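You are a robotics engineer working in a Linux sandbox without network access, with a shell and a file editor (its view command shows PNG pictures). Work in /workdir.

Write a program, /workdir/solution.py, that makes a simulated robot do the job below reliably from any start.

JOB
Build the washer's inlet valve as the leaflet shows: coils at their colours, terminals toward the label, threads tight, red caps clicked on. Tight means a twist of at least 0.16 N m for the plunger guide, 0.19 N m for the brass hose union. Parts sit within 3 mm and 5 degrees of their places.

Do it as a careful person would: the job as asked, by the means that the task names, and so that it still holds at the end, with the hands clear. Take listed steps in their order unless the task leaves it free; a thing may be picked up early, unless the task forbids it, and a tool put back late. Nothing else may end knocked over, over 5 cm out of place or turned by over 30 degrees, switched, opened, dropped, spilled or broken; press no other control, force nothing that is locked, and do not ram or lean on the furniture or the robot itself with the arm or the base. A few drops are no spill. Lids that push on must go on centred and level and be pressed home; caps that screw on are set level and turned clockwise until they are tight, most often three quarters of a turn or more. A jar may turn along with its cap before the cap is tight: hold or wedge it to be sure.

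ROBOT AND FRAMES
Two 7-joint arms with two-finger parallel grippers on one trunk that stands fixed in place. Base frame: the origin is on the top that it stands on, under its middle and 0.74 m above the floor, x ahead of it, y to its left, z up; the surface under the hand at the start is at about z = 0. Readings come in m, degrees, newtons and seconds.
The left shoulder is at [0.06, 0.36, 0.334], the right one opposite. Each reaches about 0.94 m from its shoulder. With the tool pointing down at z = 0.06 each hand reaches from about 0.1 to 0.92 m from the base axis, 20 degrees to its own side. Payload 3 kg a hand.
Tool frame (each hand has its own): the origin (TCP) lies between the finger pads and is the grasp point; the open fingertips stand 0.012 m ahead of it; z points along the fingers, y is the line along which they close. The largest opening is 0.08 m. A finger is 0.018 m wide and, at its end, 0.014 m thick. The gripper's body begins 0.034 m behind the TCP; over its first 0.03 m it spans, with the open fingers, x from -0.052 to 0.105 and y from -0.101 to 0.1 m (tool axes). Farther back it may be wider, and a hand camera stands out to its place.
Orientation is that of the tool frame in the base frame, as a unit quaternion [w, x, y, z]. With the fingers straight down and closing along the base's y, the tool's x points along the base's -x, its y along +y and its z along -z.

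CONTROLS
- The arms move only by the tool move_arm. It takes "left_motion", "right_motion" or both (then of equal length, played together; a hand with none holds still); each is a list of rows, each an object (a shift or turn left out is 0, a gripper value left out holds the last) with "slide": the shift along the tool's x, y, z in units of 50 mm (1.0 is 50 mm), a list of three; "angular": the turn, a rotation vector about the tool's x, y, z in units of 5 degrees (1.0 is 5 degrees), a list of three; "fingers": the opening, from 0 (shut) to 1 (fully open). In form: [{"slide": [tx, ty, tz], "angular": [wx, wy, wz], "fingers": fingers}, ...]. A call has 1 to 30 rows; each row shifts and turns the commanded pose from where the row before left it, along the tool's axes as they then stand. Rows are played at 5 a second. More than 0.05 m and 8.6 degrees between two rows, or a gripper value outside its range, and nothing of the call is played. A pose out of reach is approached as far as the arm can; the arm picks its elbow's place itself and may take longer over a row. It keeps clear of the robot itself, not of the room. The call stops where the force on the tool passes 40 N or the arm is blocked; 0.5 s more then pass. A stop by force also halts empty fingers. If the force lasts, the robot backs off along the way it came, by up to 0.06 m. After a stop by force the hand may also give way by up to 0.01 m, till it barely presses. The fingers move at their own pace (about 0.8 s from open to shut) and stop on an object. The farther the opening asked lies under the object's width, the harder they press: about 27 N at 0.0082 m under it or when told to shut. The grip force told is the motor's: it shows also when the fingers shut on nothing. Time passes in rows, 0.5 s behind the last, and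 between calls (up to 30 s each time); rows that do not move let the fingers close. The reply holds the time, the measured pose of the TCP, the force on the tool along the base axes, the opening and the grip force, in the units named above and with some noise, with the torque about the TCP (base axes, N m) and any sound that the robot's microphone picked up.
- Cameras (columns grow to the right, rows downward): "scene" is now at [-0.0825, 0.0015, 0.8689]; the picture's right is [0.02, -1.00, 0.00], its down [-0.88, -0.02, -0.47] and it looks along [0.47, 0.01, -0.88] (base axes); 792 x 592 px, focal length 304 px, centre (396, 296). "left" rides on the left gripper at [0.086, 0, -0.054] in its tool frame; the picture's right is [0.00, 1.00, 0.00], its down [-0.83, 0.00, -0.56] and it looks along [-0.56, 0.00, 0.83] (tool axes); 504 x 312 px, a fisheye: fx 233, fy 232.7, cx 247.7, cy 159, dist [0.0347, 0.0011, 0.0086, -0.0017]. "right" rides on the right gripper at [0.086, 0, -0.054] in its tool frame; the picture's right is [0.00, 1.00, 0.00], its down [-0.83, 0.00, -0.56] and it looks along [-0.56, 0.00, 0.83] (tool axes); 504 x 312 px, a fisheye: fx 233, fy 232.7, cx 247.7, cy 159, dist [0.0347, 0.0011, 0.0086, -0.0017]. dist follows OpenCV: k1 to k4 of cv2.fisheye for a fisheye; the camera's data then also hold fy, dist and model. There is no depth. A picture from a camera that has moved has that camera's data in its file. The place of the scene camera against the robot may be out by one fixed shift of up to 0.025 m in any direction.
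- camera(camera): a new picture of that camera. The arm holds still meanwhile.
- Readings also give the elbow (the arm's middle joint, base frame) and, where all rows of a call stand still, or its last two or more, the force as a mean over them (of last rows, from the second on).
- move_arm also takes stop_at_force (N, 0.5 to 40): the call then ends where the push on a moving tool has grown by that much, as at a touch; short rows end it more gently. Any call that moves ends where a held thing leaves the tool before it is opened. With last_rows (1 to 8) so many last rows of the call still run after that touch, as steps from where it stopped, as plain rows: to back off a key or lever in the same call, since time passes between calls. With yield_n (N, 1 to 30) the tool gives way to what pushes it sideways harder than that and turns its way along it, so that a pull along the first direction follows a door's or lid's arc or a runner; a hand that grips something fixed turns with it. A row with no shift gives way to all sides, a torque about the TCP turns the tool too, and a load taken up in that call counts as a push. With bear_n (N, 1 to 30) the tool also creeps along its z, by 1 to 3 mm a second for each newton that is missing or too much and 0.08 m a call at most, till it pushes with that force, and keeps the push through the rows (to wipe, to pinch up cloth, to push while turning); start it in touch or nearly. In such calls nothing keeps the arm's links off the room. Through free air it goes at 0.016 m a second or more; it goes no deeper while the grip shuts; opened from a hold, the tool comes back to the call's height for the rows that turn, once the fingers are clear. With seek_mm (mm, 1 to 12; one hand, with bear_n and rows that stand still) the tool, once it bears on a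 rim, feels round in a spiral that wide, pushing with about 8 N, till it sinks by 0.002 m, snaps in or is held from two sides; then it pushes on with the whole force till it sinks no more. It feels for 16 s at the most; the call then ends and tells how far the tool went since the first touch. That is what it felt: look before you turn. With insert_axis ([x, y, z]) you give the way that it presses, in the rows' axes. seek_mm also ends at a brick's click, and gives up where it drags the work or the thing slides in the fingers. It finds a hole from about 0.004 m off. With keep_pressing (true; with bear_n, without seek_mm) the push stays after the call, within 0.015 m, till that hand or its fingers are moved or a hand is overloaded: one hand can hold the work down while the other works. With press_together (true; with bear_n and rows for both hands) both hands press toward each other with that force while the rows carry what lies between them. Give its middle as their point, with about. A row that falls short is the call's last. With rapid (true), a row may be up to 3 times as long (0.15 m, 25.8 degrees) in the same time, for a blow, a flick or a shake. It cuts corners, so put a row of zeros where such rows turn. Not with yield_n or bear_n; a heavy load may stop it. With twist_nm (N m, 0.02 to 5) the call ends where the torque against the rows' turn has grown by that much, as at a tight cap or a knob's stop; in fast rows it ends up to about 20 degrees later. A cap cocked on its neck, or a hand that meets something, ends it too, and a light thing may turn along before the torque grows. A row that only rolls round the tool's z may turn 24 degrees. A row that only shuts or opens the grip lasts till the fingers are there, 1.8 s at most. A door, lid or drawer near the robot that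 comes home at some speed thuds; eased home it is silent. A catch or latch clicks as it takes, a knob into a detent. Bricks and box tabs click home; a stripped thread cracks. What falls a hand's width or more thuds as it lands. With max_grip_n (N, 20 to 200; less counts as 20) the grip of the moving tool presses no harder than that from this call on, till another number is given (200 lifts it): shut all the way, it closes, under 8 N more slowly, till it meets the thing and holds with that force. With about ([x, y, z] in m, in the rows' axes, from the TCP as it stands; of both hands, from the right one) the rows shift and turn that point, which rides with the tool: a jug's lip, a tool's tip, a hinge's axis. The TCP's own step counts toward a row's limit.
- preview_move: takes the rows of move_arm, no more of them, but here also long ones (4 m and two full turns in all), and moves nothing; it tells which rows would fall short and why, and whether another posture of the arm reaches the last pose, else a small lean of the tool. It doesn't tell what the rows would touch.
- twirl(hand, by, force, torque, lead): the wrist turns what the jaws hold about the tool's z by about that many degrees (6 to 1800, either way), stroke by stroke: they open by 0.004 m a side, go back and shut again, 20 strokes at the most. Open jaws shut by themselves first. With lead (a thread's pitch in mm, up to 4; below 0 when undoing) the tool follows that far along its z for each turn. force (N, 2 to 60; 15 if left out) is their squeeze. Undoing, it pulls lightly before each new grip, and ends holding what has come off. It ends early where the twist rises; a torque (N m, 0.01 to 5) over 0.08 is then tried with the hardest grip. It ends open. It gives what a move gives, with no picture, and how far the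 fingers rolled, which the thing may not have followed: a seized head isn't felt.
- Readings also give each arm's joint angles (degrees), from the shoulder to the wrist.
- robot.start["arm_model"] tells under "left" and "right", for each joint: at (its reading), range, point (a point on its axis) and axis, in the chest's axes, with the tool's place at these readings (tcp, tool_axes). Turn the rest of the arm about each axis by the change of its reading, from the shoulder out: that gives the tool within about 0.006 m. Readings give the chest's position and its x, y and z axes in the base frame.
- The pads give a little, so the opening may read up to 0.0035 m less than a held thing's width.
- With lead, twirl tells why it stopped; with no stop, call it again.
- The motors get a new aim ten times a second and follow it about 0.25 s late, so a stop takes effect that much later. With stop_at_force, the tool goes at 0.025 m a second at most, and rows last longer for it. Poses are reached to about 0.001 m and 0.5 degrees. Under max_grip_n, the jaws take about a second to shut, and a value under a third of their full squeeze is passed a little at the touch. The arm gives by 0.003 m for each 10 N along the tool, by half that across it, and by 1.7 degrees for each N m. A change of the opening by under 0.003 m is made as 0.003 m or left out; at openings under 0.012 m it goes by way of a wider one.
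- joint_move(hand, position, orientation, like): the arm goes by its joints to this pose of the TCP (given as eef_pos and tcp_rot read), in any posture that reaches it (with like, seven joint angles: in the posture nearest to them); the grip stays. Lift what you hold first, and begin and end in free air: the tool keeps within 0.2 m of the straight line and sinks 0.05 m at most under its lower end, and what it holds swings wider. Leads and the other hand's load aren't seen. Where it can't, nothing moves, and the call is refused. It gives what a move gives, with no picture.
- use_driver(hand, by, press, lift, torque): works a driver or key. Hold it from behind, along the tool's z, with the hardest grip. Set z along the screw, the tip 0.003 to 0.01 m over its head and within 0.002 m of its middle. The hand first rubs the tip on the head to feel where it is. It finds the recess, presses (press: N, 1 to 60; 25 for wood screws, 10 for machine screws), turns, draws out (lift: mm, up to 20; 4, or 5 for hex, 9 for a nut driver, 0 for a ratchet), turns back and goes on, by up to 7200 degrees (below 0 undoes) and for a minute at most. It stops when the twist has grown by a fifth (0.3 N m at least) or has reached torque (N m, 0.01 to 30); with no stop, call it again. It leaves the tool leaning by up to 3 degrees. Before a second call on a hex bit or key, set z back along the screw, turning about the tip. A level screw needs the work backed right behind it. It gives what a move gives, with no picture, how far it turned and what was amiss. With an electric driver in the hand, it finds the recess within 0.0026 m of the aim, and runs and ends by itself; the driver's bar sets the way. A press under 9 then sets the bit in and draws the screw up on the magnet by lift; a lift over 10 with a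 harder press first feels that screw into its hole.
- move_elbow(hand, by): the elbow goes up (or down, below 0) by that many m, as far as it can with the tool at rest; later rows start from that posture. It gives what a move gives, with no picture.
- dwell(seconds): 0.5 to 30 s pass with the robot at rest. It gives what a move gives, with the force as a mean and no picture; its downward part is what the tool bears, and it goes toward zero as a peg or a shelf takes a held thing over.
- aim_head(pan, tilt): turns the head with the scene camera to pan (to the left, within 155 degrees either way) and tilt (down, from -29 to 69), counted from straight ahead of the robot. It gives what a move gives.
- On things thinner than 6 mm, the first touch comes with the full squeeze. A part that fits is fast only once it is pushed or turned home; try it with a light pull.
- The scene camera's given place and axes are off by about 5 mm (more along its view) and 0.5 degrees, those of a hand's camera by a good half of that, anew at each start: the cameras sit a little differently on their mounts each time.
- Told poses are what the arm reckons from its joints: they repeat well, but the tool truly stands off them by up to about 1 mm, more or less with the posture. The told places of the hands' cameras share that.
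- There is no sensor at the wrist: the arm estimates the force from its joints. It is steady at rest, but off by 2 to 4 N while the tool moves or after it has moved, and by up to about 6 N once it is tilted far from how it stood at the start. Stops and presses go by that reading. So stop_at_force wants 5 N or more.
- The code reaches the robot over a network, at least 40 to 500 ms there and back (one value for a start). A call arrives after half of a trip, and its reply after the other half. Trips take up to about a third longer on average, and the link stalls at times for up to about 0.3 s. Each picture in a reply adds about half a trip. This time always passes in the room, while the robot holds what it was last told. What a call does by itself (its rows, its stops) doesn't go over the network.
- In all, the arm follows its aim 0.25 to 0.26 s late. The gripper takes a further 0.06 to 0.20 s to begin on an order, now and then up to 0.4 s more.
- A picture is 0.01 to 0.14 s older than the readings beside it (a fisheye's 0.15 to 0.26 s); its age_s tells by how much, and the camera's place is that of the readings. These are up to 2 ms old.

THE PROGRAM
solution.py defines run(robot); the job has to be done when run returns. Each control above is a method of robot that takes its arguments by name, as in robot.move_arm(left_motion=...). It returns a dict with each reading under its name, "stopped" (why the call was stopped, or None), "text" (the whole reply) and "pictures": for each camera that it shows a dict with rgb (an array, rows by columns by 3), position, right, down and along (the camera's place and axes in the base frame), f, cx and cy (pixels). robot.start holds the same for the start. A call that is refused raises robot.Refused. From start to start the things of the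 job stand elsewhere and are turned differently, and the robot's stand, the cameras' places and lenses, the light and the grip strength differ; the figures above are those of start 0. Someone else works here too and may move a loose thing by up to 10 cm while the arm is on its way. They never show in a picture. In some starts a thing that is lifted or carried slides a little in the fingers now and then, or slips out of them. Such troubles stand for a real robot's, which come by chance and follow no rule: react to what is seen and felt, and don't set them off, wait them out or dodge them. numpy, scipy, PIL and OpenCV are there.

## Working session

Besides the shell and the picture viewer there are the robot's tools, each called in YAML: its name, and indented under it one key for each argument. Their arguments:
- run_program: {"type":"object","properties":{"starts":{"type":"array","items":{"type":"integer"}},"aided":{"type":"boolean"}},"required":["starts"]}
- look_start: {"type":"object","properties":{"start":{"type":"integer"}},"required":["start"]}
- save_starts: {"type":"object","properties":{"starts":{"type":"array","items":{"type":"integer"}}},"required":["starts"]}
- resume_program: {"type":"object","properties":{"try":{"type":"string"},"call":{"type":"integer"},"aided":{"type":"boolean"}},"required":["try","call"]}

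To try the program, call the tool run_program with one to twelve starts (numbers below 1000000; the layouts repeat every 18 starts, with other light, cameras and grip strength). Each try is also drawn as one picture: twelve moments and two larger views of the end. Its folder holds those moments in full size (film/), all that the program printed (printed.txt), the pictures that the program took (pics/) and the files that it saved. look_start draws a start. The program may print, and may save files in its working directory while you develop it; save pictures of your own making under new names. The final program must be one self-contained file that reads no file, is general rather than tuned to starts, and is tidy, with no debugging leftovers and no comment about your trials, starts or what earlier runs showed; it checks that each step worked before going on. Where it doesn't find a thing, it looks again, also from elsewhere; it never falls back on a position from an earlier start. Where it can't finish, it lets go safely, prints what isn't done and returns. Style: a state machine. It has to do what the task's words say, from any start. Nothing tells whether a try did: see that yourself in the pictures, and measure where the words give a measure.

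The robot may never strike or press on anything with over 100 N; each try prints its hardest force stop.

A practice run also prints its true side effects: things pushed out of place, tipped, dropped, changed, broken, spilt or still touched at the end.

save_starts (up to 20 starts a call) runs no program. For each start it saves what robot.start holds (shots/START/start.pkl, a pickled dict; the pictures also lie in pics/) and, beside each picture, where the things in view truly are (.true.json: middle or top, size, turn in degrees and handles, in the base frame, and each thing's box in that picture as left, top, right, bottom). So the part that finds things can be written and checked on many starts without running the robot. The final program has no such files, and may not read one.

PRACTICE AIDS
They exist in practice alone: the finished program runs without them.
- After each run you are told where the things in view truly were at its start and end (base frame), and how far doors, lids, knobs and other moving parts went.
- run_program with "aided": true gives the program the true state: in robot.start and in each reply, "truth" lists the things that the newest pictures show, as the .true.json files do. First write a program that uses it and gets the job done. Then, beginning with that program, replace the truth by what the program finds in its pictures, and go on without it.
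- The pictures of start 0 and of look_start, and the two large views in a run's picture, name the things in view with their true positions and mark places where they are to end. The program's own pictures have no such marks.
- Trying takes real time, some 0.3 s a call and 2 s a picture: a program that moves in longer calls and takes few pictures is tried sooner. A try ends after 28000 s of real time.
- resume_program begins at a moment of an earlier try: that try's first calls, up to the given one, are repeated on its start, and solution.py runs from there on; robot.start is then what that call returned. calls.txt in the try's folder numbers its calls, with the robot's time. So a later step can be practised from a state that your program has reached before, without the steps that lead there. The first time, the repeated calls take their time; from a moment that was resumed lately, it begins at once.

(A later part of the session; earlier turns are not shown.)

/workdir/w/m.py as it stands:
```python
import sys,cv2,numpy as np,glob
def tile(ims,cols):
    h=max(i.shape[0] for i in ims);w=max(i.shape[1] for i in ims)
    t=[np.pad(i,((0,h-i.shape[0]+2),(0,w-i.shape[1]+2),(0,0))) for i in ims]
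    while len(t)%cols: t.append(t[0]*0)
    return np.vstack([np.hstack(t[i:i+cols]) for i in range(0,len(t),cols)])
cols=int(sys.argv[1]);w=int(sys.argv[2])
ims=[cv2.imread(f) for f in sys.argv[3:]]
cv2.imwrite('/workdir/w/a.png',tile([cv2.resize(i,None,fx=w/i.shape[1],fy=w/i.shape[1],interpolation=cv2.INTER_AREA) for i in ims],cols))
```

```bash
cd /workdir; for s in 24 25 26 27; do echo "#### $s"; grep -A12 -E "^== .*(coil)" runs/043_start$s/log.txt | grep -E "^==|locate|grasp|in hand|touch|check|seek|rises" | grep -B0 -A0 "" | cut -c1-170 | awk '/^==/{p=($0~/coil/)} p' ; done
```

```text
#### 24
== [495] blue coil t1173 left cost 1 at [ 367.3 -295.     4. ] lean 0>0 yaw -70>-90 tilt -0>-0 aside 0 to [364.1  58.2  63. ] q3 53.00
   locate [(0.79, array([ 1. ,  0.4,  0. ,  0. ,  0. , -0.1]))] []
   grasp 0.45 refit [ 0.1  0.1  0.4  0.   0.  -0.3] off [-0.6  0.7 -0.1  0.1  0.3 -0.3]
   in hand 0.80 0.42 [ 0.5  0.5 -0.1 -0.  -1.4 -0.1] 35.20 20.80
   in hand 0.75 0.40 [-0.2 -0.4 -0.   0.  -0.3  0. ] 35.20 20.30
   touch 0.32 [ 0.7 -0.5] [0.8, 0.0, 0.1] True 
   check 0.70 0.38 [ 0.6  0.3  0.1  0.   0.  -0.3]
== [518] yellow coil t1216 left cost 2 at [ 441.7 -279.4    4. ] lean 0>0 yaw -84>-90 tilt -0>-0 aside 0 to [364.    0.2  63. ] q3 67.40
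   locate [(0.81, array([ 0.6,  0.6,  0. ,  0. ,  0. , -0.4]))] []
   grasp 0.47 refit [0.1 0.3 0.8 0.  0.  0. ] off [-0.8  0.7  0.1  0.2  0.3  0.2]
   in hand 0.82 0.44 [ 0.3 -0.3 -0.3 -0.  -1.  -0.1] 35.20 20.50
   in hand 0.74 0.41 [ 0.1  0.2 -0.   0.  -0.4 -0. ] 35.20 20.90
   touch 0.28 [ 0.6 -0. ] [1.5, -0.1, 0.3] True 
   check 0.77 0.47 [ 0.9  0.2  0.5  0.   0.  -2.3]
== [541] green coil t1259 left cost 26 at [ 292.9 -310.8    4. ] lean 0>0 yaw -74>-90 tilt -0>-0 aside 0 to [363.8 -57.8  63. ] q3 57.50
   locate [(0.81, array([ 0.7,  0.6,  0. ,  0. ,  0. , -0.2]))] []
   grasp 0.49 refit [ 0.2  0.1  0.2  0.   0.  -0.2] off [-0.1  0.3 -0.3 -0.2  0.  -0.1]
   in hand 0.81 0.56 [ 0.1  0.5 -0.1  0.  -1.4 -0.2] 35.20 20.30
   in hand 0.75 0.39 [-0.  -0.6 -0.1  0.  -0.1  0. ] 35.20 20.20
   touch 0.38 [ 0.2 -0.6] [0.3, -2.4, -0.7] True 
   rises [37 13 16 18 23 37 50 48 38 24 14 13 11  9  7  7  8  4]
   check 0.70 0.39 [-0.3 -0.4  0.6  0.   0.  -3.5]
#### 25
== [622] yellow coil t1407 left cost 1 at [ 424.1 -258.7    4. ] lean 0>0 yaw -78>-90 tilt -0>-0 aside 0 to [364.2  -0.2  63. ] q3 58.90
   locate [(0.85, array([-0.1, -0.3,  0. ,  0. ,  0. , -0.2]))] []
   grasp 0.43 refit [-0.   0.   0.   0.   0.   0.1] off [-0.6  0.2 -0.5 -0.1 -0.2  0. ]
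   in hand 0.79 0.40 [-0.1 -0.4  0.4 -0.  -1.1  0.1] 35.30 23.80
   in hand 0.78 0.40 [ 0.1 -0.   0.2  0.   0.3 -0. ] 35.30 24.10
   touch 0.32 [ 0.1 -0. ] [-0.1, 0.3, 3.8] True 
   rises [48 27 35 36 39 48 59 56 42 31 22 12 11  8  6  5  7  5]
   check 0.78 0.44 [ 0.1  0.1  0.1  0.   0.  -0.8]
== [645] blue coil t1443 left cost 3 at [ 351.7 -282.5    4. ] lean 0>0 yaw -64>-90 tilt -0>-0 aside 0 to [364.2  57.8  63. ] q3 65.50
   locate [(0.84, array([ 0.2, -0.5,  0. ,  0. ,  0. ,  0.2]))] []
   grasp 0.45 refit [0.1 0.  0.1 0.  0.  0.1] off [ 0.2 -0.  -0.1  0.3 -0.1  0.2]
   in hand 0.81 0.43 [ 0.4 -0.2 -0.1 -0.   0.7  0.1] 35.30 23.80
   in hand 0.72 0.40 [-0.2 -0.1 -0.1 -0.  -1.7  0.1] 35.30 23.90
   touch 0.04 [-0.1  0.1] [-0.2, -0.7, 5.7] True 
   rises [50 20 23 28 36 50 61 51 41 26 18 16 12 10  7  5  8  7]
   check 0.73 0.44 [-0.6 -0.2  0.3  0.   0.  -3.2]
== [668] green coil t1480 left cost 39 at [ 279.5 -306.2    4. ] lean 0>0 yaw -68>-90 tilt -0>-0 aside 0 to [364.2 -58.2  63. ] q3 74.60
   locate [(0.83, array([ 0.1, -0.3,  0. ,  0. ,  0. ,  0.1]))] []
   grasp 0.44 refit [-0.   0.2  0.7  0.   0.  -0.2] off [-0.4  1.   0.3 -0.1  0.2 -0.5]
   in hand 0.79 0.42 [ 0.3 -0.2 -0.1 -0.  -1.4  0. ] 35.30 23.60
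   in hand 0.75 0.40 [ 0.2 -0.4 -0.3  0.  -0.2  0. ] 35.30 23.50
   touch 0.42 [ 0.2 -0.2] [-0.4, -2.8, 4.2] True 
   check 0.68 0.38 [ 0.9 -0.1  0.4  0.   0.  -3.5]
#### 26
== [507] yellow coil t1073 left cost 2 at [ 325.2 -266.3    4. ] lean 0>0 yaw -102>-90 tilt -0>-0 aside 0 to [365.7   0.3  63. ] q3 53.90
   locate [(0.86, array([-0.5, -0.2,  0. ,  0. ,  0. ,  0.5]))] []
   grasp 0.29 refit [-0.1  0.1  0.5  0.   0.   0.2] off [-0.8 -0.1  0.1 -0.2 -0.1  0.3]
   in hand 0.82 0.28 [-0.3  0.3 -0.2 -0.  -0.2 -0. ] 34.90 35.80
   in hand 0.79 0.39 [-0.3  0.1  0.2  0.   0.3  0. ] 34.90 35.40
   touch 0.65 [-0.  0.] [0.9, 0.3, 0.3] True 
   rises [41 21 27 31 38 41 41 46 47 35 24 19 10  8  8  8  9  7]
   check 0.78 0.45 [ 0.6 -0.1  0.3  0.   0.   0.6]
== [530] blue coil t1109 left cost 59 at [ 249.  -259.6    4. ] lean 0>0 yaw -87>-90 tilt -0>-0 aside 0 to [365.7  58.3  63. ] q3 60.90
   locate [(0.82, array([-0.5, -0. ,  0. ,  0. ,  0. ,  0.1]))] []
   grasp 0.45 refit [-0.1  0.1  0.7  0.   0.  -0. ] off [-0.5  0.   0.2 -0.2  0.4 -0.2]
   in hand 0.81 0.51 [-0.1  0.5 -0.7  0.  -0.2 -0.2] 34.90 36.60
== [565] blue coil t1189 left cost 16 at [ 259.1 -179.2    4.8] lean 0>0 yaw -90>-90 tilt -0>-0 aside 0 to [365.7  58.3  63. ] q3 30.90
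   locate [(0.74, array([-0.2, -0.1,  0. ,  0. ,  0. ,  0. ]))] []
   grasp 0.41 refit [ 0.2 -0.6 -0.6  0.   0.  -0.2] off [-0.5 -0.3 -0.3  0.2 -0.1 -0.3]
   in hand 0.77 0.41 [-0.4  0.4 -0.   0.  -1.8 -0. ] 34.90 44.30
   in hand 0.78 0.41 [-0.2 -0.3 -0.  -0.   0.2  0. ] 34.90 44.60
   touch 0.41 [-0.4  0.3] [1.5, -3.2, 0.0] True 
   check 0.72 0.42 [-0.2 -0.2  0.4  0.   0.  -4.5]
== [588] green coil t417 right cost 195 at [ 173.1 -252.7    4. ] lean 0>0 yaw -1>0 tilt 47>47 aside 0 to [171.8 -39.9   0. ] q3 -43.50
   locate [(0.77, array([-0.3,  1.1,  0. ,  0. ,  0. , -0.1]))] []
   grasp 0.69 refit [-0.2 -0.1  1.5  0.   0.  -0.2] off [-0.2 -0.3  1.6 -0.1 -0.2  0.1]
   in hand 0.62 0.55 [-0.3  0.4 -0.2 -0.  -0.1  0. ] 35.60 38.90
== [626] green coil t1320 right cost 119 at [ 171.1 -171.9    7.1] lean 0>0 yaw -1>0 tilt 47>47 aside 0 to [171.8 -39.9   0. ] q3 -5.50
   locate [(0.77, array([ 1.8, -0. ,  0. ,  0. ,  0. , -0. ]))] []
   grasp 0.54 refit [-0.2 -0.1 -0.3  0.   0.  -0.1] off [-0.  -0.2  0.3  0.1  0.1 -0. ]
   rises [44 33 36 37 39 42 49 53 53 51 50 48 44 39 34 29 26]
   in hand 0.60 0.54 [-0.2  0.3 -0.7  0.   1.7  0.2] 35.50 38.20
   in hand 0.68 0.36 [-0.1  0.2 -0.5  0.   0.3  0.2] 35.50 38.20
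   touch 2.71 [ 0.2 -0.3] [1.3, 0.0, 3.1] True 
== [645] green coil t1351 right cost 27 at [172.  -40.2   0. ] lean 0>0 yaw 90>90 tilt -0>-0 aside 0 to [365.7 -57.7  63. ] q3 -4.60
   locate [(0.76, array([ 0.2, -0.1, -0. , -0. , -0. , -0.9]))] []
   grasp 0.44 refit [-0.1 -0.2  0.5 -0.  -0.  -0. ] off [ 0.1 -0.5 -0.3 -0.1  0.1 -0.1]
   in hand 0.76 0.40 [-0.1  0.6 -0.3  0.  -0.8 -0. ] 34.90 35.90
   in hand 0.68 0.46 [-0.2 -0.3  0.4 -0.  -0.2  0.1] 34.90 35.90
   touch 0.38 [-0.2 -0.3] [1.4, -0.3, 2.8] True 
   check 0.61 0.38 [-0.1 -0.8  0.2  0.   0.  -0.5]
#### 27
== [492] yellow coil t1146 right cost 25 at [ 358. -262.    4.] lean 0>0 yaw 92>90 tilt -0>-0 aside 0 to [364.7   0.9  63. ] q3 25.90
   locate [(0.83, array([-0.9, -0.4,  0. ,  0. ,  0. , -0.2]))] []
   grasp 0.44 refit [-0.1 -0.3  0.6  0.   0.  -0. ] off [ 0.9 -0.3  1.4  0.2 -0.3  0.1]
   rises [32  5  5  5  5  8 11 10 12 12 18 26 32 40 30 18 19]
   in hand 0.80 0.37 [-0.1  0.4  0.1  0.  -0.6  0.3] 35.20 35.20
   rises [33  4  4  4  4  5  7  8  8  8 15 26 33 44 32 13  7]
   in hand 0.66 0.34 [-0.1 -0.   0.  -0.  -1.1  0.1] 35.20 35.80
   touch 1.21 [-0.5  0.2] [0.2, 2.5, 2.8] True 
   rises [46 19 24 33 37 46 61 47 31 20 10  7  7  7  6  4  3  3]
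   check 0.75 0.45 [ 0.5 -0.1 -0.1  0.   0.   2. ]
== [515] blue coil t910 left cost 53 at [ 282.4 -271.3    4. ] lean 0>0 yaw -75>-90 tilt -0>-0 aside 0 to [364.8  58.9  63. ] q3 -1.00
   locate [(0.78, array([-0.1, -0.5,  0. ,  0. ,  0. , -0.7]))] []
   grasp 0.42 refit [0.1 0.3 0.6 0.  0.  0.2] off [-0.9  0.4  0.4 -0.1  0.1  0.1]
   in hand 0.76 0.45 [ 0.4 -0.1 -0.3 -0.   0.1 -0. ] 35.20 36.00
   in hand 0.78 0.43 [ 0.  -0.4  0.2  0.   0.2  0. ] 35.20 35.70
   touch 0.42 [-0.3  0.3] [-0.5, -0.2, 0.4] True 
   check 0.70 0.45 [ 0.9  0.4  0.7  0.   0.  -0.7]
== [544] green coil t1196 right cost 146 at [ 206.9 -281.2    4. ] lean 0>0 yaw 11>-0 tilt 47>47 aside 0 to [170.8  41.3   0. ] q3 -6.20
   locate [(0.79, array([-0.1, -0.1,  0. ,  0. ,  0. ,  0.1]))] []
   grasp 0.68 refit [-0.1 -0.2  1.1  0.   0.   0.3] off [-0.3 -0.5  1.2  0.3  0.2  0.3]
   in hand 0.66 0.61 [-0.  -0.   0.2  0.   1.2  0.1] 35.50 38.30
   in hand 0.74 0.57 [-0.1 -0.  -0.6 -0.  -0.1 -0. ] 35.50 37.50
   touch 0.67 [ 0.1 -0.1] [1.8, -0.5, 2.3] True 
== [567] green coil t1258 left cost 55 at [170.9  41.2   0. ] lean 0>0 yaw -90>-90 tilt -0>-0 aside 0 to [364.5 -57.1  63. ] q3 2.20
   locate [(0.73, array([-0.1,  0.4, -0. ,  0. , -0. , -0.5]))] []
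   grasp 0.43 refit [-0.   0.1  0.3 -0.   0.   0.2] off [-0.4  0.  -0.2 -0.4  0.1  0.2]
   in hand 0.73 0.42 [-0.1 -0.7 -0.1 -0.  -1.3  0. ] 35.20 35.30
   in hand 0.72 0.43 [ 0.1  0.5  0.3  0.   1.4 -0. ] 35.20 35.50
   touch 0.43 [-0.3 -0.2] [-1.0, -0.9, -1.2] True 
   check 0.62 0.34 [-0.5 -0.1  0.5  0.   0.   0.1]
```

```bash
cd /workdir; for s in 25 26; do echo "#### $s"; grep -E -A3 -B6 "^!!" runs/043_start$s/log.txt | cut -c1-230 | head -90; done; grep -n -i "force" runs/043_start27/calls.txt | head -5; ls runs/043_start27 | grep -v -E "dbg|st_"
```

```text
#### 25
   in hand 0.90 0.86 [-0.  -0.3  0.2 -0.  -0.1 -0. ] 27.60 24.90
   touch -0.11 [0.3 0. ] [0.3, -0.2, 2.1] True 
== [68] diaphragm t144 left cost 63 at [270.6 255.8   4. ] lean 0>0 yaw -30>-30 tilt 22>22 aside 0 to [364.2  57.8  46. ] q3 41.70
   locate [(0.88, array([ 0.3, -0.1,  0. ,  0. ,  0. ,  0. ]))] []
   grasp 0.66 refit [ 0.  -0.1 -0.   0.   0.   0. ] off [-0.3 -0.2  0.1  0.1  0.1  0.1]
   width 13.00 15.50 1.60
!! GRASP: the diaphragm is not in the fingers
[80]
[81]
search diaphragm [271.9 254.9  48.1] 0.90@[270. 255.   9.]/3 0.20@[336. 293.  12.]/102 0.18@[300. 293.  13.]/102 0.17@[325. 294.  13.]/103 0.17@[311. 293.  13.]/103
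   confirm 0.95@[270.5 255.5   6.4]/2 0.49@[272.8 250.9   8.3]/178 0.95@[270.5 255.5   6.2]/2 0.82@[271.4 254.4   8.1]/14 0.30@[268.5 257.1   6.6]/100 0.51@[272.1 252.5   6.3]/178
== [100] diaphragm t221 left cost 71 at [270.5 255.5  -0.6] lean 0>0 yaw -30>-30 tilt 22>22 aside 0 to [364.2  57.8  46. ] q3 101.00
   locate [(0.87, array([ 1.7, -0.6,  0. ,  0. ,  0. ,  0. ]))] []
   grasp 0.64 refit [-0.6  0.3  1.9  0.   0.   0. ] off [-0.2  0.6  0.5 -0.3 -0.3  0.4]
   width 13.60 15.50 2.50
!! GRASP: the part slipped out of the fingers
[111]
[113]
search diaphragm [271.7 255.2   8.2] 0.91@[266. 256.   8.]/3 0.24@[336. 292.  12.]/101 0.16@[312. 294.  10.]/103 0.16@[324. 294.  10.]/103 0.14@[299. 293.  13.]/101
   confirm 0.94@[266.7 255.9   6.8]/2 0.49@[268.4 251.1   9.3]/176 0.94@[266.7 255.9   6.8]/2 0.81@[267.5 254.8   8.1]/13 0.31@[268.5 256.5   7.7]/98 0.51@[268.6 252.8   6.3]/178
== [132] diaphragm t300 left cost 87 at [266.7 255.9  -0.2] lean 0>0 yaw -30>-30 tilt 22>22 aside 0 to [364.2  57.8  46. ] q3 100.70
   locate [(0.88, array([ 1.8, -0.5,  0. ,  0. ,  0. ,  0. ]))] []
   grasp 0.67 refit [-0.5  0.4  2.1  0.   0.   0. ] off [-0.7  0.9  2.6 -0.3 -0.1 -0.4]
   width 13.00 15.50 2.70
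!! GRASP: the part slipped out of the fingers
[143]
[145]
search diaphragm [268.  255.8   9. ] 0.91@[264. 257.   5.]/4 0.17@[341. 295.   9.]/103 0.17@[310. 294.  10.]/103 0.17@[329. 295.   9.]/103 0.16@[297. 294.  10.]/104
--
   valve view 0.40 [365.7   2.8]
   valve view 0.41 [363.2   0.3]
calibrated right [365.4   0.1] -0.10 [ 3.7 -1.1 -0.3  0.  -0.3  0. ]
   locate [(0.82, array([ 4.1, -0. ,  0. ,  0. ,  0. ,  0. ]))] []
   grasp 0.59 refit [-0.5  0.2  1.7  0.   0.   0. ] off [-1.   0.4  1.7 -0.1 -0.2  0. ]
   width 13.60 15.40 5.50
!! GRASP: the part slipped out of the fingers
[242]
[244]
search diaphragm [267.5 257.5   6.4] 0.85@[264. 257.  11.]/2 0.18@[320. 294.  11.]/102 0.17@[332. 294.  11.]/104 0.16@[310. 294.  12.]/106 0.13@[205. 294.  10.]/105
#### 26
   check 0.78 0.45 [ 0.6 -0.1  0.3  0.   0.   0.6]
== [530] blue coil t1109 left cost 59 at [ 249.  -259.6    4. ] lean 0>0 yaw -87>-90 tilt -0>-0 aside 0 to [365.7  58.3  63. ] q3 60.90
   locate [(0.82, array([-0.5, -0. ,  0. ,  0. ,  0. ,  0.1]))] []
   grasp 0.45 refit [-0.1  0.1  0.7  0.   0.  -0. ] off [-0.5  0.   0.2 -0.2  0.4 -0.2]
   width 34.90 36 36.60
   in hand 0.81 0.51 [-0.1  0.5 -0.7  0.  -0.2 -0.2] 34.90 36.60
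!! INSERT: the part slipped out of the fingers
[544]
[545]
search blue coil [ 283.2 -164.3   95.7] 0.53@[ 253. -179.   18.]/0 0.32@[ 266. -179.   18.]/1 0.14@[ 228. -174.   29.]/92 0.13@[ 291. -179.   29.]/92 0.09@[ 259. -168.   17.]/1
--
== [588] green coil t417 right cost 195 at [ 173.1 -252.7    4. ] lean 0>0 yaw -1>0 tilt 47>47 aside 0 to [171.8 -39.9   0. ] q3 -43.50
   straightened [-43.1, -30.5, -0.7, 148.8, -0.5, 61.9, -3.2]
   locate [(0.77, array([-0.3,  1.1,  0. ,  0. ,  0. , -0.1]))] []
   grasp 0.69 refit [-0.2 -0.1  1.5  0.   0.  -0.2] off [-0.2 -0.3  1.6 -0.1 -0.2  0.1]
   width 35.60 36.00 39.00
   in hand 0.62 0.55 [-0.3  0.4 -0.2 -0.  -0.1  0. ] 35.60 38.90
!! SET_DOWN: the part slipped out of the fingers
[606]
[607]
search green coil [ 173.8 -112.9   48.2] 0.59@[ 166. -172.   18.]/0 0.33@[ 179. -172.   18.]/0 0.31@[ 141. -166.   30.]/90 0.12@[ 204. -168.   30.]/92 0.12@[ 152. -161.   28.]/91
calls.txt
film
film.png
ground.npz
log.txt
pics
printed.txt
solution.py
```

```bash
cd /workdir; ls runs/043_start25/dbg_0[0-3]* | head -40 | xargs -n1 basename | tr '\n' ' '; sed -n '/search diaphragm \[268/,/== .*plunger/p' runs/043_start25/log.txt | cut -c1-200 | head -70; python3 w/m.py 5 300 $(ls runs/043_start25/dbg_00[4-9]* runs/043_start25/dbg_01[0-8]*)
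```

```text
dbg_001_grasp.jpg dbg_002_hand.jpg dbg_003_hand.jpg dbg_004_grasp.jpg dbg_005_confirm.jpg dbg_006_confirm.jpg dbg_007_confirm.jpg dbg_008_grasp.jpg dbg_009_confirm.jpg dbg_010_confirm.jpg dbg_011_confirm.jpg dbg_012_grasp.jpg dbg_013_confirm.jpg dbg_014_confirm.jpg dbg_015_confirm.jpg dbg_016_grasp.jpg dbg_017_hand.jpg dbg_018_hand.jpg dbg_019_hover.jpg dbg_020_check.jpg dbg_021_grasp.jpg dbg_022_hand.jpg dbg_023_hand.jpg dbg_024_hover.jpg dbg_025_check.jpg dbg_026_grasp.jpg dbg_027_confirm.jpg dbg_028_confirm.jpg dbg_029_confirm.jpg dbg_030_grasp.jpg dbg_031_hand.jpg dbg_032_hand.jpg dbg_033_hover.jpg dbg_034_check.jpg dbg_035_grasp.jpg dbg_036_hand.jpg dbg_037_hand.jpg dbg_038_hover.jpg dbg_039_check.jpg search diaphragm [268.  255.8   9. ] 0.91@[264. 257.   5.]/4 0.17@[341. 295.   9.]/103 0.17@[310. 294.  10.]/103 0.17@[329. 295.   9.]/103 0.16@[297. 294.  10.]/104
   confirm 0.94@[263.9 257.4   4.7]/3 0.49@[266.3 252.7   8.3]/174 0.94@[263.9 257.3   4.6]/3 0.82@[264.  255.8   7.5]/13 0.28@[265.4 257.3   6.9]/100 0.48@[266.3 252.8   8.9]/179
== [164] diaphragm t379 left cost 91 at [224.7 255.5   4. ] lean 0>0 yaw -30>-30 tilt 32>32 aside 0 to [364.2  57.8  46. ] q3 102.50
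   locate [(0.91, array([ 0.5, -0.2,  0. ,  0. ,  0. ,  0. ]))] []
   grasp 0.71 refit [ 0.1  0.1 -0.4  0.   0.   0. ] off [-0.2 -0.7 -0.7 -0.1  0.   0.2]
   width 11.80 15.50 2.20
   in hand 0.41 0.34 [-0.3  0.3 -0.4 -0.  -1.9 -0. ] 11.80 2.80
   rises [30 21 20 20 22 22 24 27 27 24 22 23 30 38 42 41 33]
   in hand 0.49 0.42 [ 0.2  0.   0.1  0.  -1.7  0. ] 11.80 2.20
   valve [ 0.7 -0.2  0.2  0.   0.  -0. ]
   touch -1.42 [0.3 0.1] [-1.0, -0.7, 6.5] False 
   check 0.87 0.86 [-0.5 -0.3 -0.6  0.   0.   0. ]
== [186] diaphragm t410 left cost 169 at [178.6 255.3   4. ] lean 0>0 yaw 0>0 tilt 47>47 aside 0 to [364.2  -0.2  46. ] q3 122.70
   locate [(0.93, array([0.5, 0.3, 0. , 0. , 0. , 0. ]))] []
   grasp 0.86 refit [ 0.3 -0.  -2.   0.   0.   0. ] off [ 0.7 -0.  -1.6  0.3 -0.2  0.1]
   width 11.20 15.50 3.40
   in hand 0.72 0.52 [-0.2 -0.  -0.3  0.  -1.5  0. ] 11.50 3.00
   in hand 0.64 0.49 [-0.6 -0.3 -0.1 -0.   0.1 -0. ] 11.50 3.60
   valve [ 1.  -0.1  0.2  0.   0.  -0. ]
   touch -2.16 [ 0.  -0.3] [0.6, -0.6, 2.3] False 
   check 0.90 0.90 [ 0.  -0.  -0.6  0.   0.   0. ]
== [208] diaphragm t12 right cost 164 at [263.9 257.4  -2.3] lean 0>0 yaw 0>0 tilt 12>12 aside 0 to [224.1  79.7   0. ] q3 -18.20
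   straightened [-42.8, -30.5, -0.8, 149.1, -0.8, 61.5, -3.0]
   valve view 0.49 [365.7  -1.7]
   valve view 0.48 [367.7  -1.2]
   valve view 0.38 [366.7   2.3]
   valve view 0.40 [365.7   2.8]
   valve view 0.41 [363.2   0.3]
calibrated right [365.4   0.1] -0.10 [ 3.7 -1.1 -0.3  0.  -0.3  0. ]
   locate [(0.82, array([ 4.1, -0. ,  0. ,  0. ,  0. ,  0. ]))] []
   grasp 0.59 refit [-0.5  0.2  1.7  0.   0.   0. ] off [-1.   0.4  1.7 -0.1 -0.2  0. ]
   width 13.60 15.40 5.50
!! GRASP: the part slipped out of the fingers
[242]
[244]
search diaphragm [267.5 257.5   6.4] 0.85@[264. 257.  11.]/2 0.18@[320. 294.  11.]/102 0.17@[332. 294.  11.]/104 0.16@[310. 294.  12.]/106 0.13@[205. 294.  10.]/105
   confirm 0.89@[264.4 256.9  11.4]/2 0.48@[262.5 254.1   9.3]/169 0.89@[264.4 256.9  11.3]/2 0.81@[265.6 256.6  12. ]/15 0.28@[267.5 257.1  11.3]/102 0.48@[262.6 254.1   9.1]/168
== [264] diaphragm t584 right cost 34 at [264.4 256.9   4.3] lean 0>0 yaw 15>45 tilt 12>12 aside 0 to [364.2 -58.2  46. ] q3 25.70
   locate [(0.87, array([-0.4, -0.1,  0. ,  0. ,  0. ,  0. ]))] []
   grasp 0.69 refit [-0.1 -0.2  0.5  0.   0.   0. ] off [ 0.   0.2  0.9  0.1  0.1 -0. ]
   width 12.70 15.50 1.90
   in hand 0.49 0.32 [-0.2  0.1 -0.5  0.   0.3 -0. ] 12.70 1.70
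   in hand 0.47 0.26 [-0.2 -0.1 -0.3  0.  -0.7 -0. ] 12.70 1.60
   valve [ 0.1 -0.5  0.3  0.   0.   0.1]
   touch -1.49 [0.2 0. ] [-1.3, 0.5, 4.6] False 
   check 0.83 0.81 [ 0.3 -0.8  0.5  0.   0.   0. ]
== [286] plunger t615 right cost 2 at [299.  190.1   4. ] lean 0>0 yaw 75>75 tilt -0>-0 aside 0 to [364.2  57.8  51. ] q3 30.40
```

View /workdir/w/a.png

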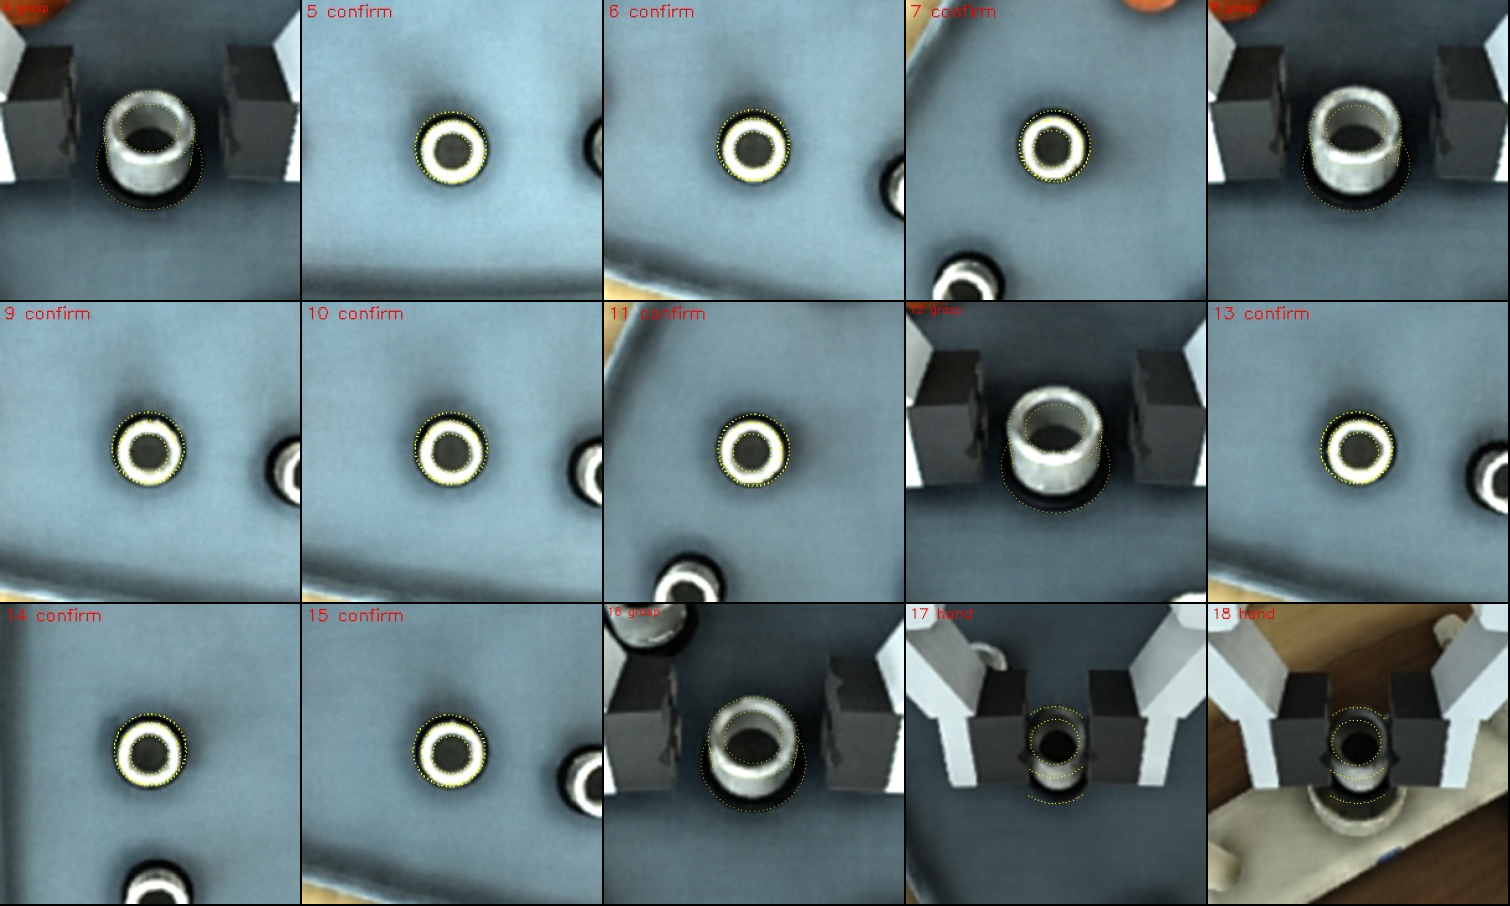

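```bash
cd /workdir; sed -n '72,82p' runs/043_start25/calls.txt | cut -c1-260; ls runs/043_start25/pics | grep png | sed -n '18,30p' | tr '\n' ' '; echo; for s in 24 25 26 27; do echo "#### $s"; grep -E "neighbour|^!!|^search|met |preview|  go |seek|press|run " runs/043_start$s/log.txt | cut -c1-210; done
```

```text
72 151.4 s move_arm
73 151.5 s camera
74 152.8 s move_arm
75 154.2 s move_arm
76 156.2 s move_arm
77 156.3 s camera
78 157.7 s move_arm
79 159.3 s move_arm
80 159.4 s camera
81 162.3 s move_arm
82 164.4 s move_arm
062_left.png 068_left.png 073_left.png 076_left.png 080_left.png 091_left.png 095_left.png 099_left.png 105_left.png 108_left.png 112_left.png 116_left.png 119_left.png 
#### 24
   seek -1.16 [ 0.1 -0.9] None 
   seek -1.90 [ 0.5 -0. ] stopped in row 10 (left hand): it sank and bears again, or is held from two sides; the commanded pose is now the measured one 
   seek -0.26 [-0.7 -1.1] stopped in row 10 (left hand): it sank and bears again, or is held from two sides; the commanded pose is now the measured one snap
   press 17 [ 1.5 -0.6 -1.3] snap
#### 25
!! GRASP: the diaphragm is not in the fingers
search diaphragm [271.9 254.9  48.1] 0.90@[270. 255.   9.]/3 0.20@[336. 293.  12.]/102 0.18@[300. 293.  13.]/102 0.17@[325. 294.  13.]/103 0.17@[311. 293.  13.]/103
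!! GRASP: the part slipped out of the fingers
search diaphragm [271.7 255.2   8.2] 0.91@[266. 256.   8.]/3 0.24@[336. 292.  12.]/101 0.16@[312. 294.  10.]/103 0.16@[324. 294.  10.]/103 0.14@[299. 293.  13.]/101
!! GRASP: the part slipped out of the fingers
search diaphragm [268.  255.8   9. ] 0.91@[264. 257.   5.]/4 0.17@[341. 295.   9.]/103 0.17@[310. 294.  10.]/103 0.17@[329. 295.   9.]/103 0.16@[297. 294.  10.]/104
!! GRASP: the part slipped out of the fingers
search diaphragm [267.5 257.5   6.4] 0.85@[264. 257.  11.]/2 0.18@[320. 294.  11.]/102 0.17@[332. 294.  11.]/104 0.16@[310. 294.  12.]/106 0.13@[205. 294.  10.]/105
   seek -1.92 [-0.7 -0.2] stopped in row 10 (left hand): it sank and bears again, or is held from two sides; the commanded pose is now the measured one 
   seek -0.26 [-1.2 -0.6] stopped in row 9 (left hand): it sank and bears again, or is held from two sides; the commanded pose is now the measured one snap
   seek -1.64 [-2.1  0.6] stopped in row 10 (left hand): it sank and bears again, or is held from two sides; the commanded pose is now the measured one snap
#### 26
!! INSERT: the part slipped out of the fingers
search blue coil [ 283.2 -164.3   95.7] 0.53@[ 253. -179.   18.]/0 0.32@[ 266. -179.   18.]/1 0.14@[ 228. -174.   29.]/92 0.13@[ 291. -179.   29.]/92 0.09@[ 259. -168.   17.]/1
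!! SET_DOWN: the part slipped out of the fingers
search green coil [ 173.8 -112.9   48.2] 0.59@[ 166. -172.   18.]/0 0.33@[ 179. -172.   18.]/0 0.31@[ 141. -166.   30.]/90 0.12@[ 204. -168.   30.]/92 0.12@[ 152. -161.   28.]/91
   seek -1.00 [-2.4  1. ] stopped in row 10 (right hand): it sank and bears again, or is held from two sides; the commanded pose is now the measured one snap
   press 17 [-0.  -0.2  2.1] snap
   seek -0.37 [-0.8 -0.1] stopped in row 10 (right hand): it sank and bears again, or is held from two sides; the commanded pose is now the measured one 
#### 27
   seek -3.01 [ 1.2 -0.2] stopped in row 10 (left hand): it sank and bears again, or is held from two sides; the commanded pose is now the measured one 
   press 17 [ 0.9 -0.5  0.1] snap
   press 17 [ 0.6 -0.1  1.6] snap
```

```bash
cd /workdir; python3 w/m.py 3 504 runs/043_start25/pics/073_left.png runs/043_start25/pics/076_left.png runs/043_start25/pics/080_left.png; grep -v -E "^(==|\[)|locate|grasp|in hand|valve|check|width|rises|stroke" runs/043_start27/log.txt | cut -c1-200 | sed -n '20,200p' | grep -v -E "^   touch -?[012]\." | head -70
```

```text
   turn 1 [ 0.6 -0.6 -0.2 -0.1 -0.4  3.8] 32.90 stopped in row 3 (right hand): the torque grew by the amount 
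   turn 2 [-1.4 -0.6 -0.9  0.1 -0.1  7.2] 32.60 stopped in row 5 (right hand): the torque grew by the amount 
   seek -3.01 [ 1.2 -0.2] stopped in row 10 (left hand): it sank and bears again, or is held from two sides; the commanded pose is now the measured one 
   turn 1 [ 0.1  0.  -0.2 -0.   0.3  6.6] 32.60 stopped in row 5 (left hand): the torque grew by the amount  
   turn 2 [-0.1 -0.   0.2  0.   0.4  2.2] 33.70 stopped in row 3 (left hand): the torque grew by the amount  
   straightened [-42.7, -30.6, -1.0, 149.2, -0.8, 61.6, -3.8]
   turn 1 [ 0.1 -0.1 -0.4  0.1  0.2  1.6] 33.70 stopped in row 3 (right hand): the torque grew by the amount 
   turn 2 [-0.1 -0.1 -0.3  0.1  0.2  0.8] 33.70 stopped in row 2 (right hand): the torque grew by the amount 
   straightened [-46.3, -30.4, 2.2, 149.1, 1.3, 61.7, -5.1]
   press 17 [ 0.9 -0.5  0.1] snap
   press 17 [ 0.6 -0.1  1.6] snap
   straightened [-42.6, -30.9, -1.1, 149.3, -0.8, 61.1, -3.0]
   turn 0 [-0.4 -0.4  0.5 -0.   0.1 19.5] 33.70  
   turn 1 [-0.4 -0.3  0.2  0.1  0.   1.1] 34.40 stopped in row 2 (right hand): the torque grew by the amount 
   turn 2 [-0.2 -0.4 -0.9 -0.1  0.1  0.9] 34.00 stopped in row 2 (right hand): the torque grew by the amount 
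   straightened [4.6, -42.8, -43.4, 147.6, -30.1, 69.1, 21.6]
```

View /workdir/w/a.png

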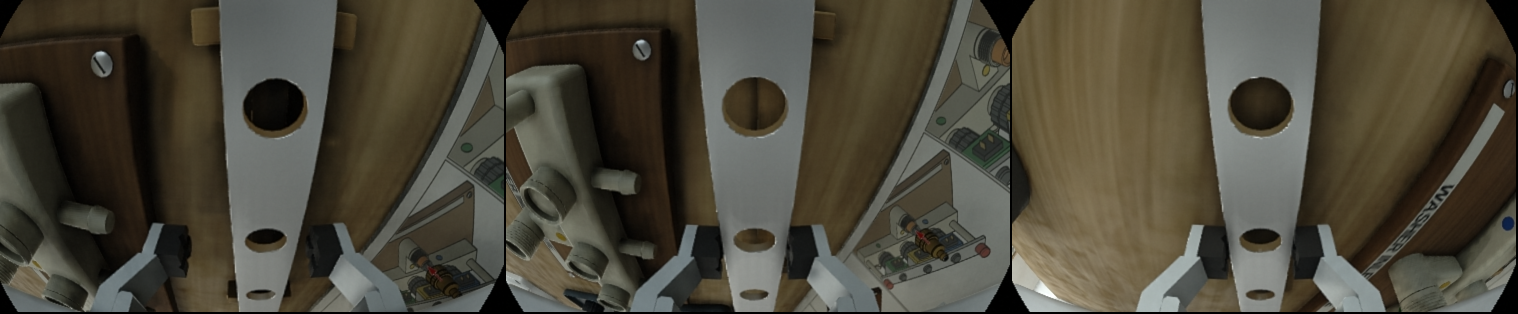

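```bash
cd /workdir; python3 w/m.py 3 504 runs/043_start25/pics/091_left.png runs/043_start25/pics/095_left.png runs/043_start25/pics/099_left.png; grep -A9 -E "^== .*(plunger guide|red cap|clamp bar|hose)" runs/043_start27/log.txt | grep -E "^==|touch|width|seek" | cut -c1-170; grep -h -A4 -E "^== .*diaphragm" runs/043_start2[467]/log.txt | grep -E "width|in hand" | cut -c1-100
```

```text
== [48] clamp bar t102 left cost 60 at [461.1  36.9  14. ] lean 0>0 yaw -87>-105 tilt -0>-0 aside -14 to [208.6 -26.8   0. ] q3 35.40
   width 27.40 28.40 42.70
   touch 0.24 [ 0.1 -0.1] [-0.3, -1.0, -1.0] True 
== [67] diaphragm t153 left cost 89 at [246.6 256.8   4. ] lean 0>0 yaw -30>-30 tilt 32>32 aside 0 to [364.8  58.9  46. ] q3 43.60
== [222] plunger guide t405 right cost 25 at [ 319.7 -200.9    4. ] lean 0>0 yaw 15>15 tilt 12>12 aside 0 to [364.8  58.9  49. ] q3 33.40
   width 15.20 15.70 35.70
   touch -2.18 [-0.1  0.7] [-2.0, -2.6, 1.8] True 
== [309] plunger guide t268 left cost 53 at [ 254.5 -209.4    4. ] lean 0>0 yaw -15>-15 tilt 12>12 aside 0 to [364.7   0.9  49. ] q3 16.10
   width 15.20 15.70 35.10
   touch 2.19 [-1.   0.1] [0.7, -1.2, -0.3] True 
   seek -3.01 [ 1.2 -0.2] stopped in row 10 (left hand): it sank and bears again, or is held from two sides; the commanded pose is now the measured one 
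== [401] plunger guide t649 right cost 109 at [ 189.  -217.4    4. ] lean 0>0 yaw 45>45 tilt 40>40 aside 0 to [364.5 -57.1  49. ] q3 3.70
   width 15.20 15.70 40.50
   touch 0.44 [-0.3  0.2] [-0.4, -1.1, 3.2] False 
== [595] clamp bar t1344 left cost 8 at [208.7 -26.9   0. ] lean 0>0 yaw -105>-90 tilt -0>-0 aside 0 to [364.7   0.9  89. ] q3 39.30
   width 27.40 28.40 37.80
   touch 0.17 [-0.5 -0.6] [-1.9, 0.5, 1.0] True 
== [617] red cap t1377 left cost 3 at [ 387.8 -192.1    4. ] lean 0>0 yaw -30>-30 tilt -0>-0 aside 0 to [364.9 102.9  94. ] q3 42.00
   width 15.20 15.70 37.20
   touch 1.69 [ 0.7 -0.5] [-2.2, -0.4, 1.1] True 
== [641] red cap t1416 left cost 2 at [ 403.  -251.2    4. ] lean 0>0 yaw -0>-0 tilt -0>-0 aside 0 to [ 364.4 -101.1   94. ] q3 25.50
   width 15.20 15.70 38.40
   touch 2.68 [ 0.4 -0.4] [-1.1, -0.5, 0.3] True 
== [716] hose union t1542 right cost 1 at [351.9 263.9   4. ] lean 0>0 yaw 15>15 tilt -0>-0 aside 0 to [302.7   1.   46. ] q3 62.60
   width 25.20 26 44.00
   touch 1.36 [-0.2  0.3] [1.8, -1.1, 2.0] True 
   width 13.40 15.50 2.80
   in hand 0.65 0.36 [ 0.1  0.4 -0.1 -0.   0.4  0. ] 13.20 2.80
   width 11.90 15.50 2.80
   in hand 0.54 0.34 [-0.   0.2 -0.3  0.   1.1 -0. ] 11.90 1.60
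   width 11.40 15.50 3.10
   in hand 0.53 0.34 [-0.3  0.2 -0.4  0.   1.2  0. ] 11.40 3.30
   width 12.60 15.50 1.40
   width 11.90 15.50 2.30
   width 12.60 15.50 2.10
   in hand 0.62 0.51 [ 0.3  0.2 -0.1 -0.  -0.4  0. ] 12.60 2.00
   width 11.10 15.50 4.10
   in hand 0.46 0.28 [ 0.2 -0.2 -0.  -0.  -0.9 -0. ] 11.10 3.80
   width 12.60 15.50 2.30
   in hand 0.64 0.53 [-0.  -0.5 -0.1 -0.   0.3  0. ] 12.60 1.80
```

View /workdir/w/a.png

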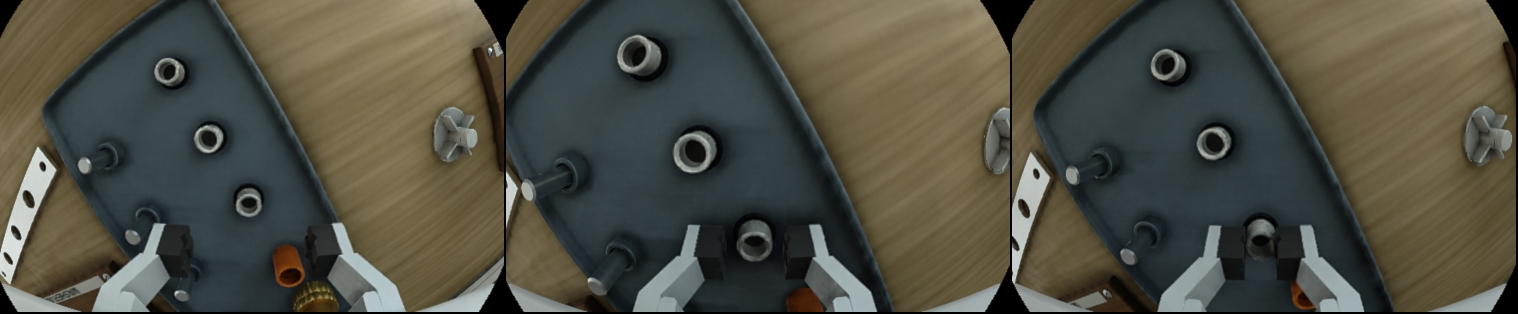

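```bash
cd /workdir; python3 - <<'E'
import cv2,numpy as np
ims=[cv2.resize(cv2.imread(f'runs/043_start25/pics/{n}_left.png')[180:300,190:310],None,fx=4,fy=4,interpolation=cv2.INTER_CUBIC) for n in('095','099')]
cv2.imwrite('w/a.png',np.clip(np.hstack(ims)*1.8,0,255).astype(np.uint8))
E
sed -n '1,200p' runs/043_start27/printed.txt | head; grep -n -i "40" runs/043_start27/calls.txt | grep -v -E "^[0-9]+:[0-9]+ [0-9.]+ s [a-z_]+$" | head
```

```text
The inlet valve is built.
```

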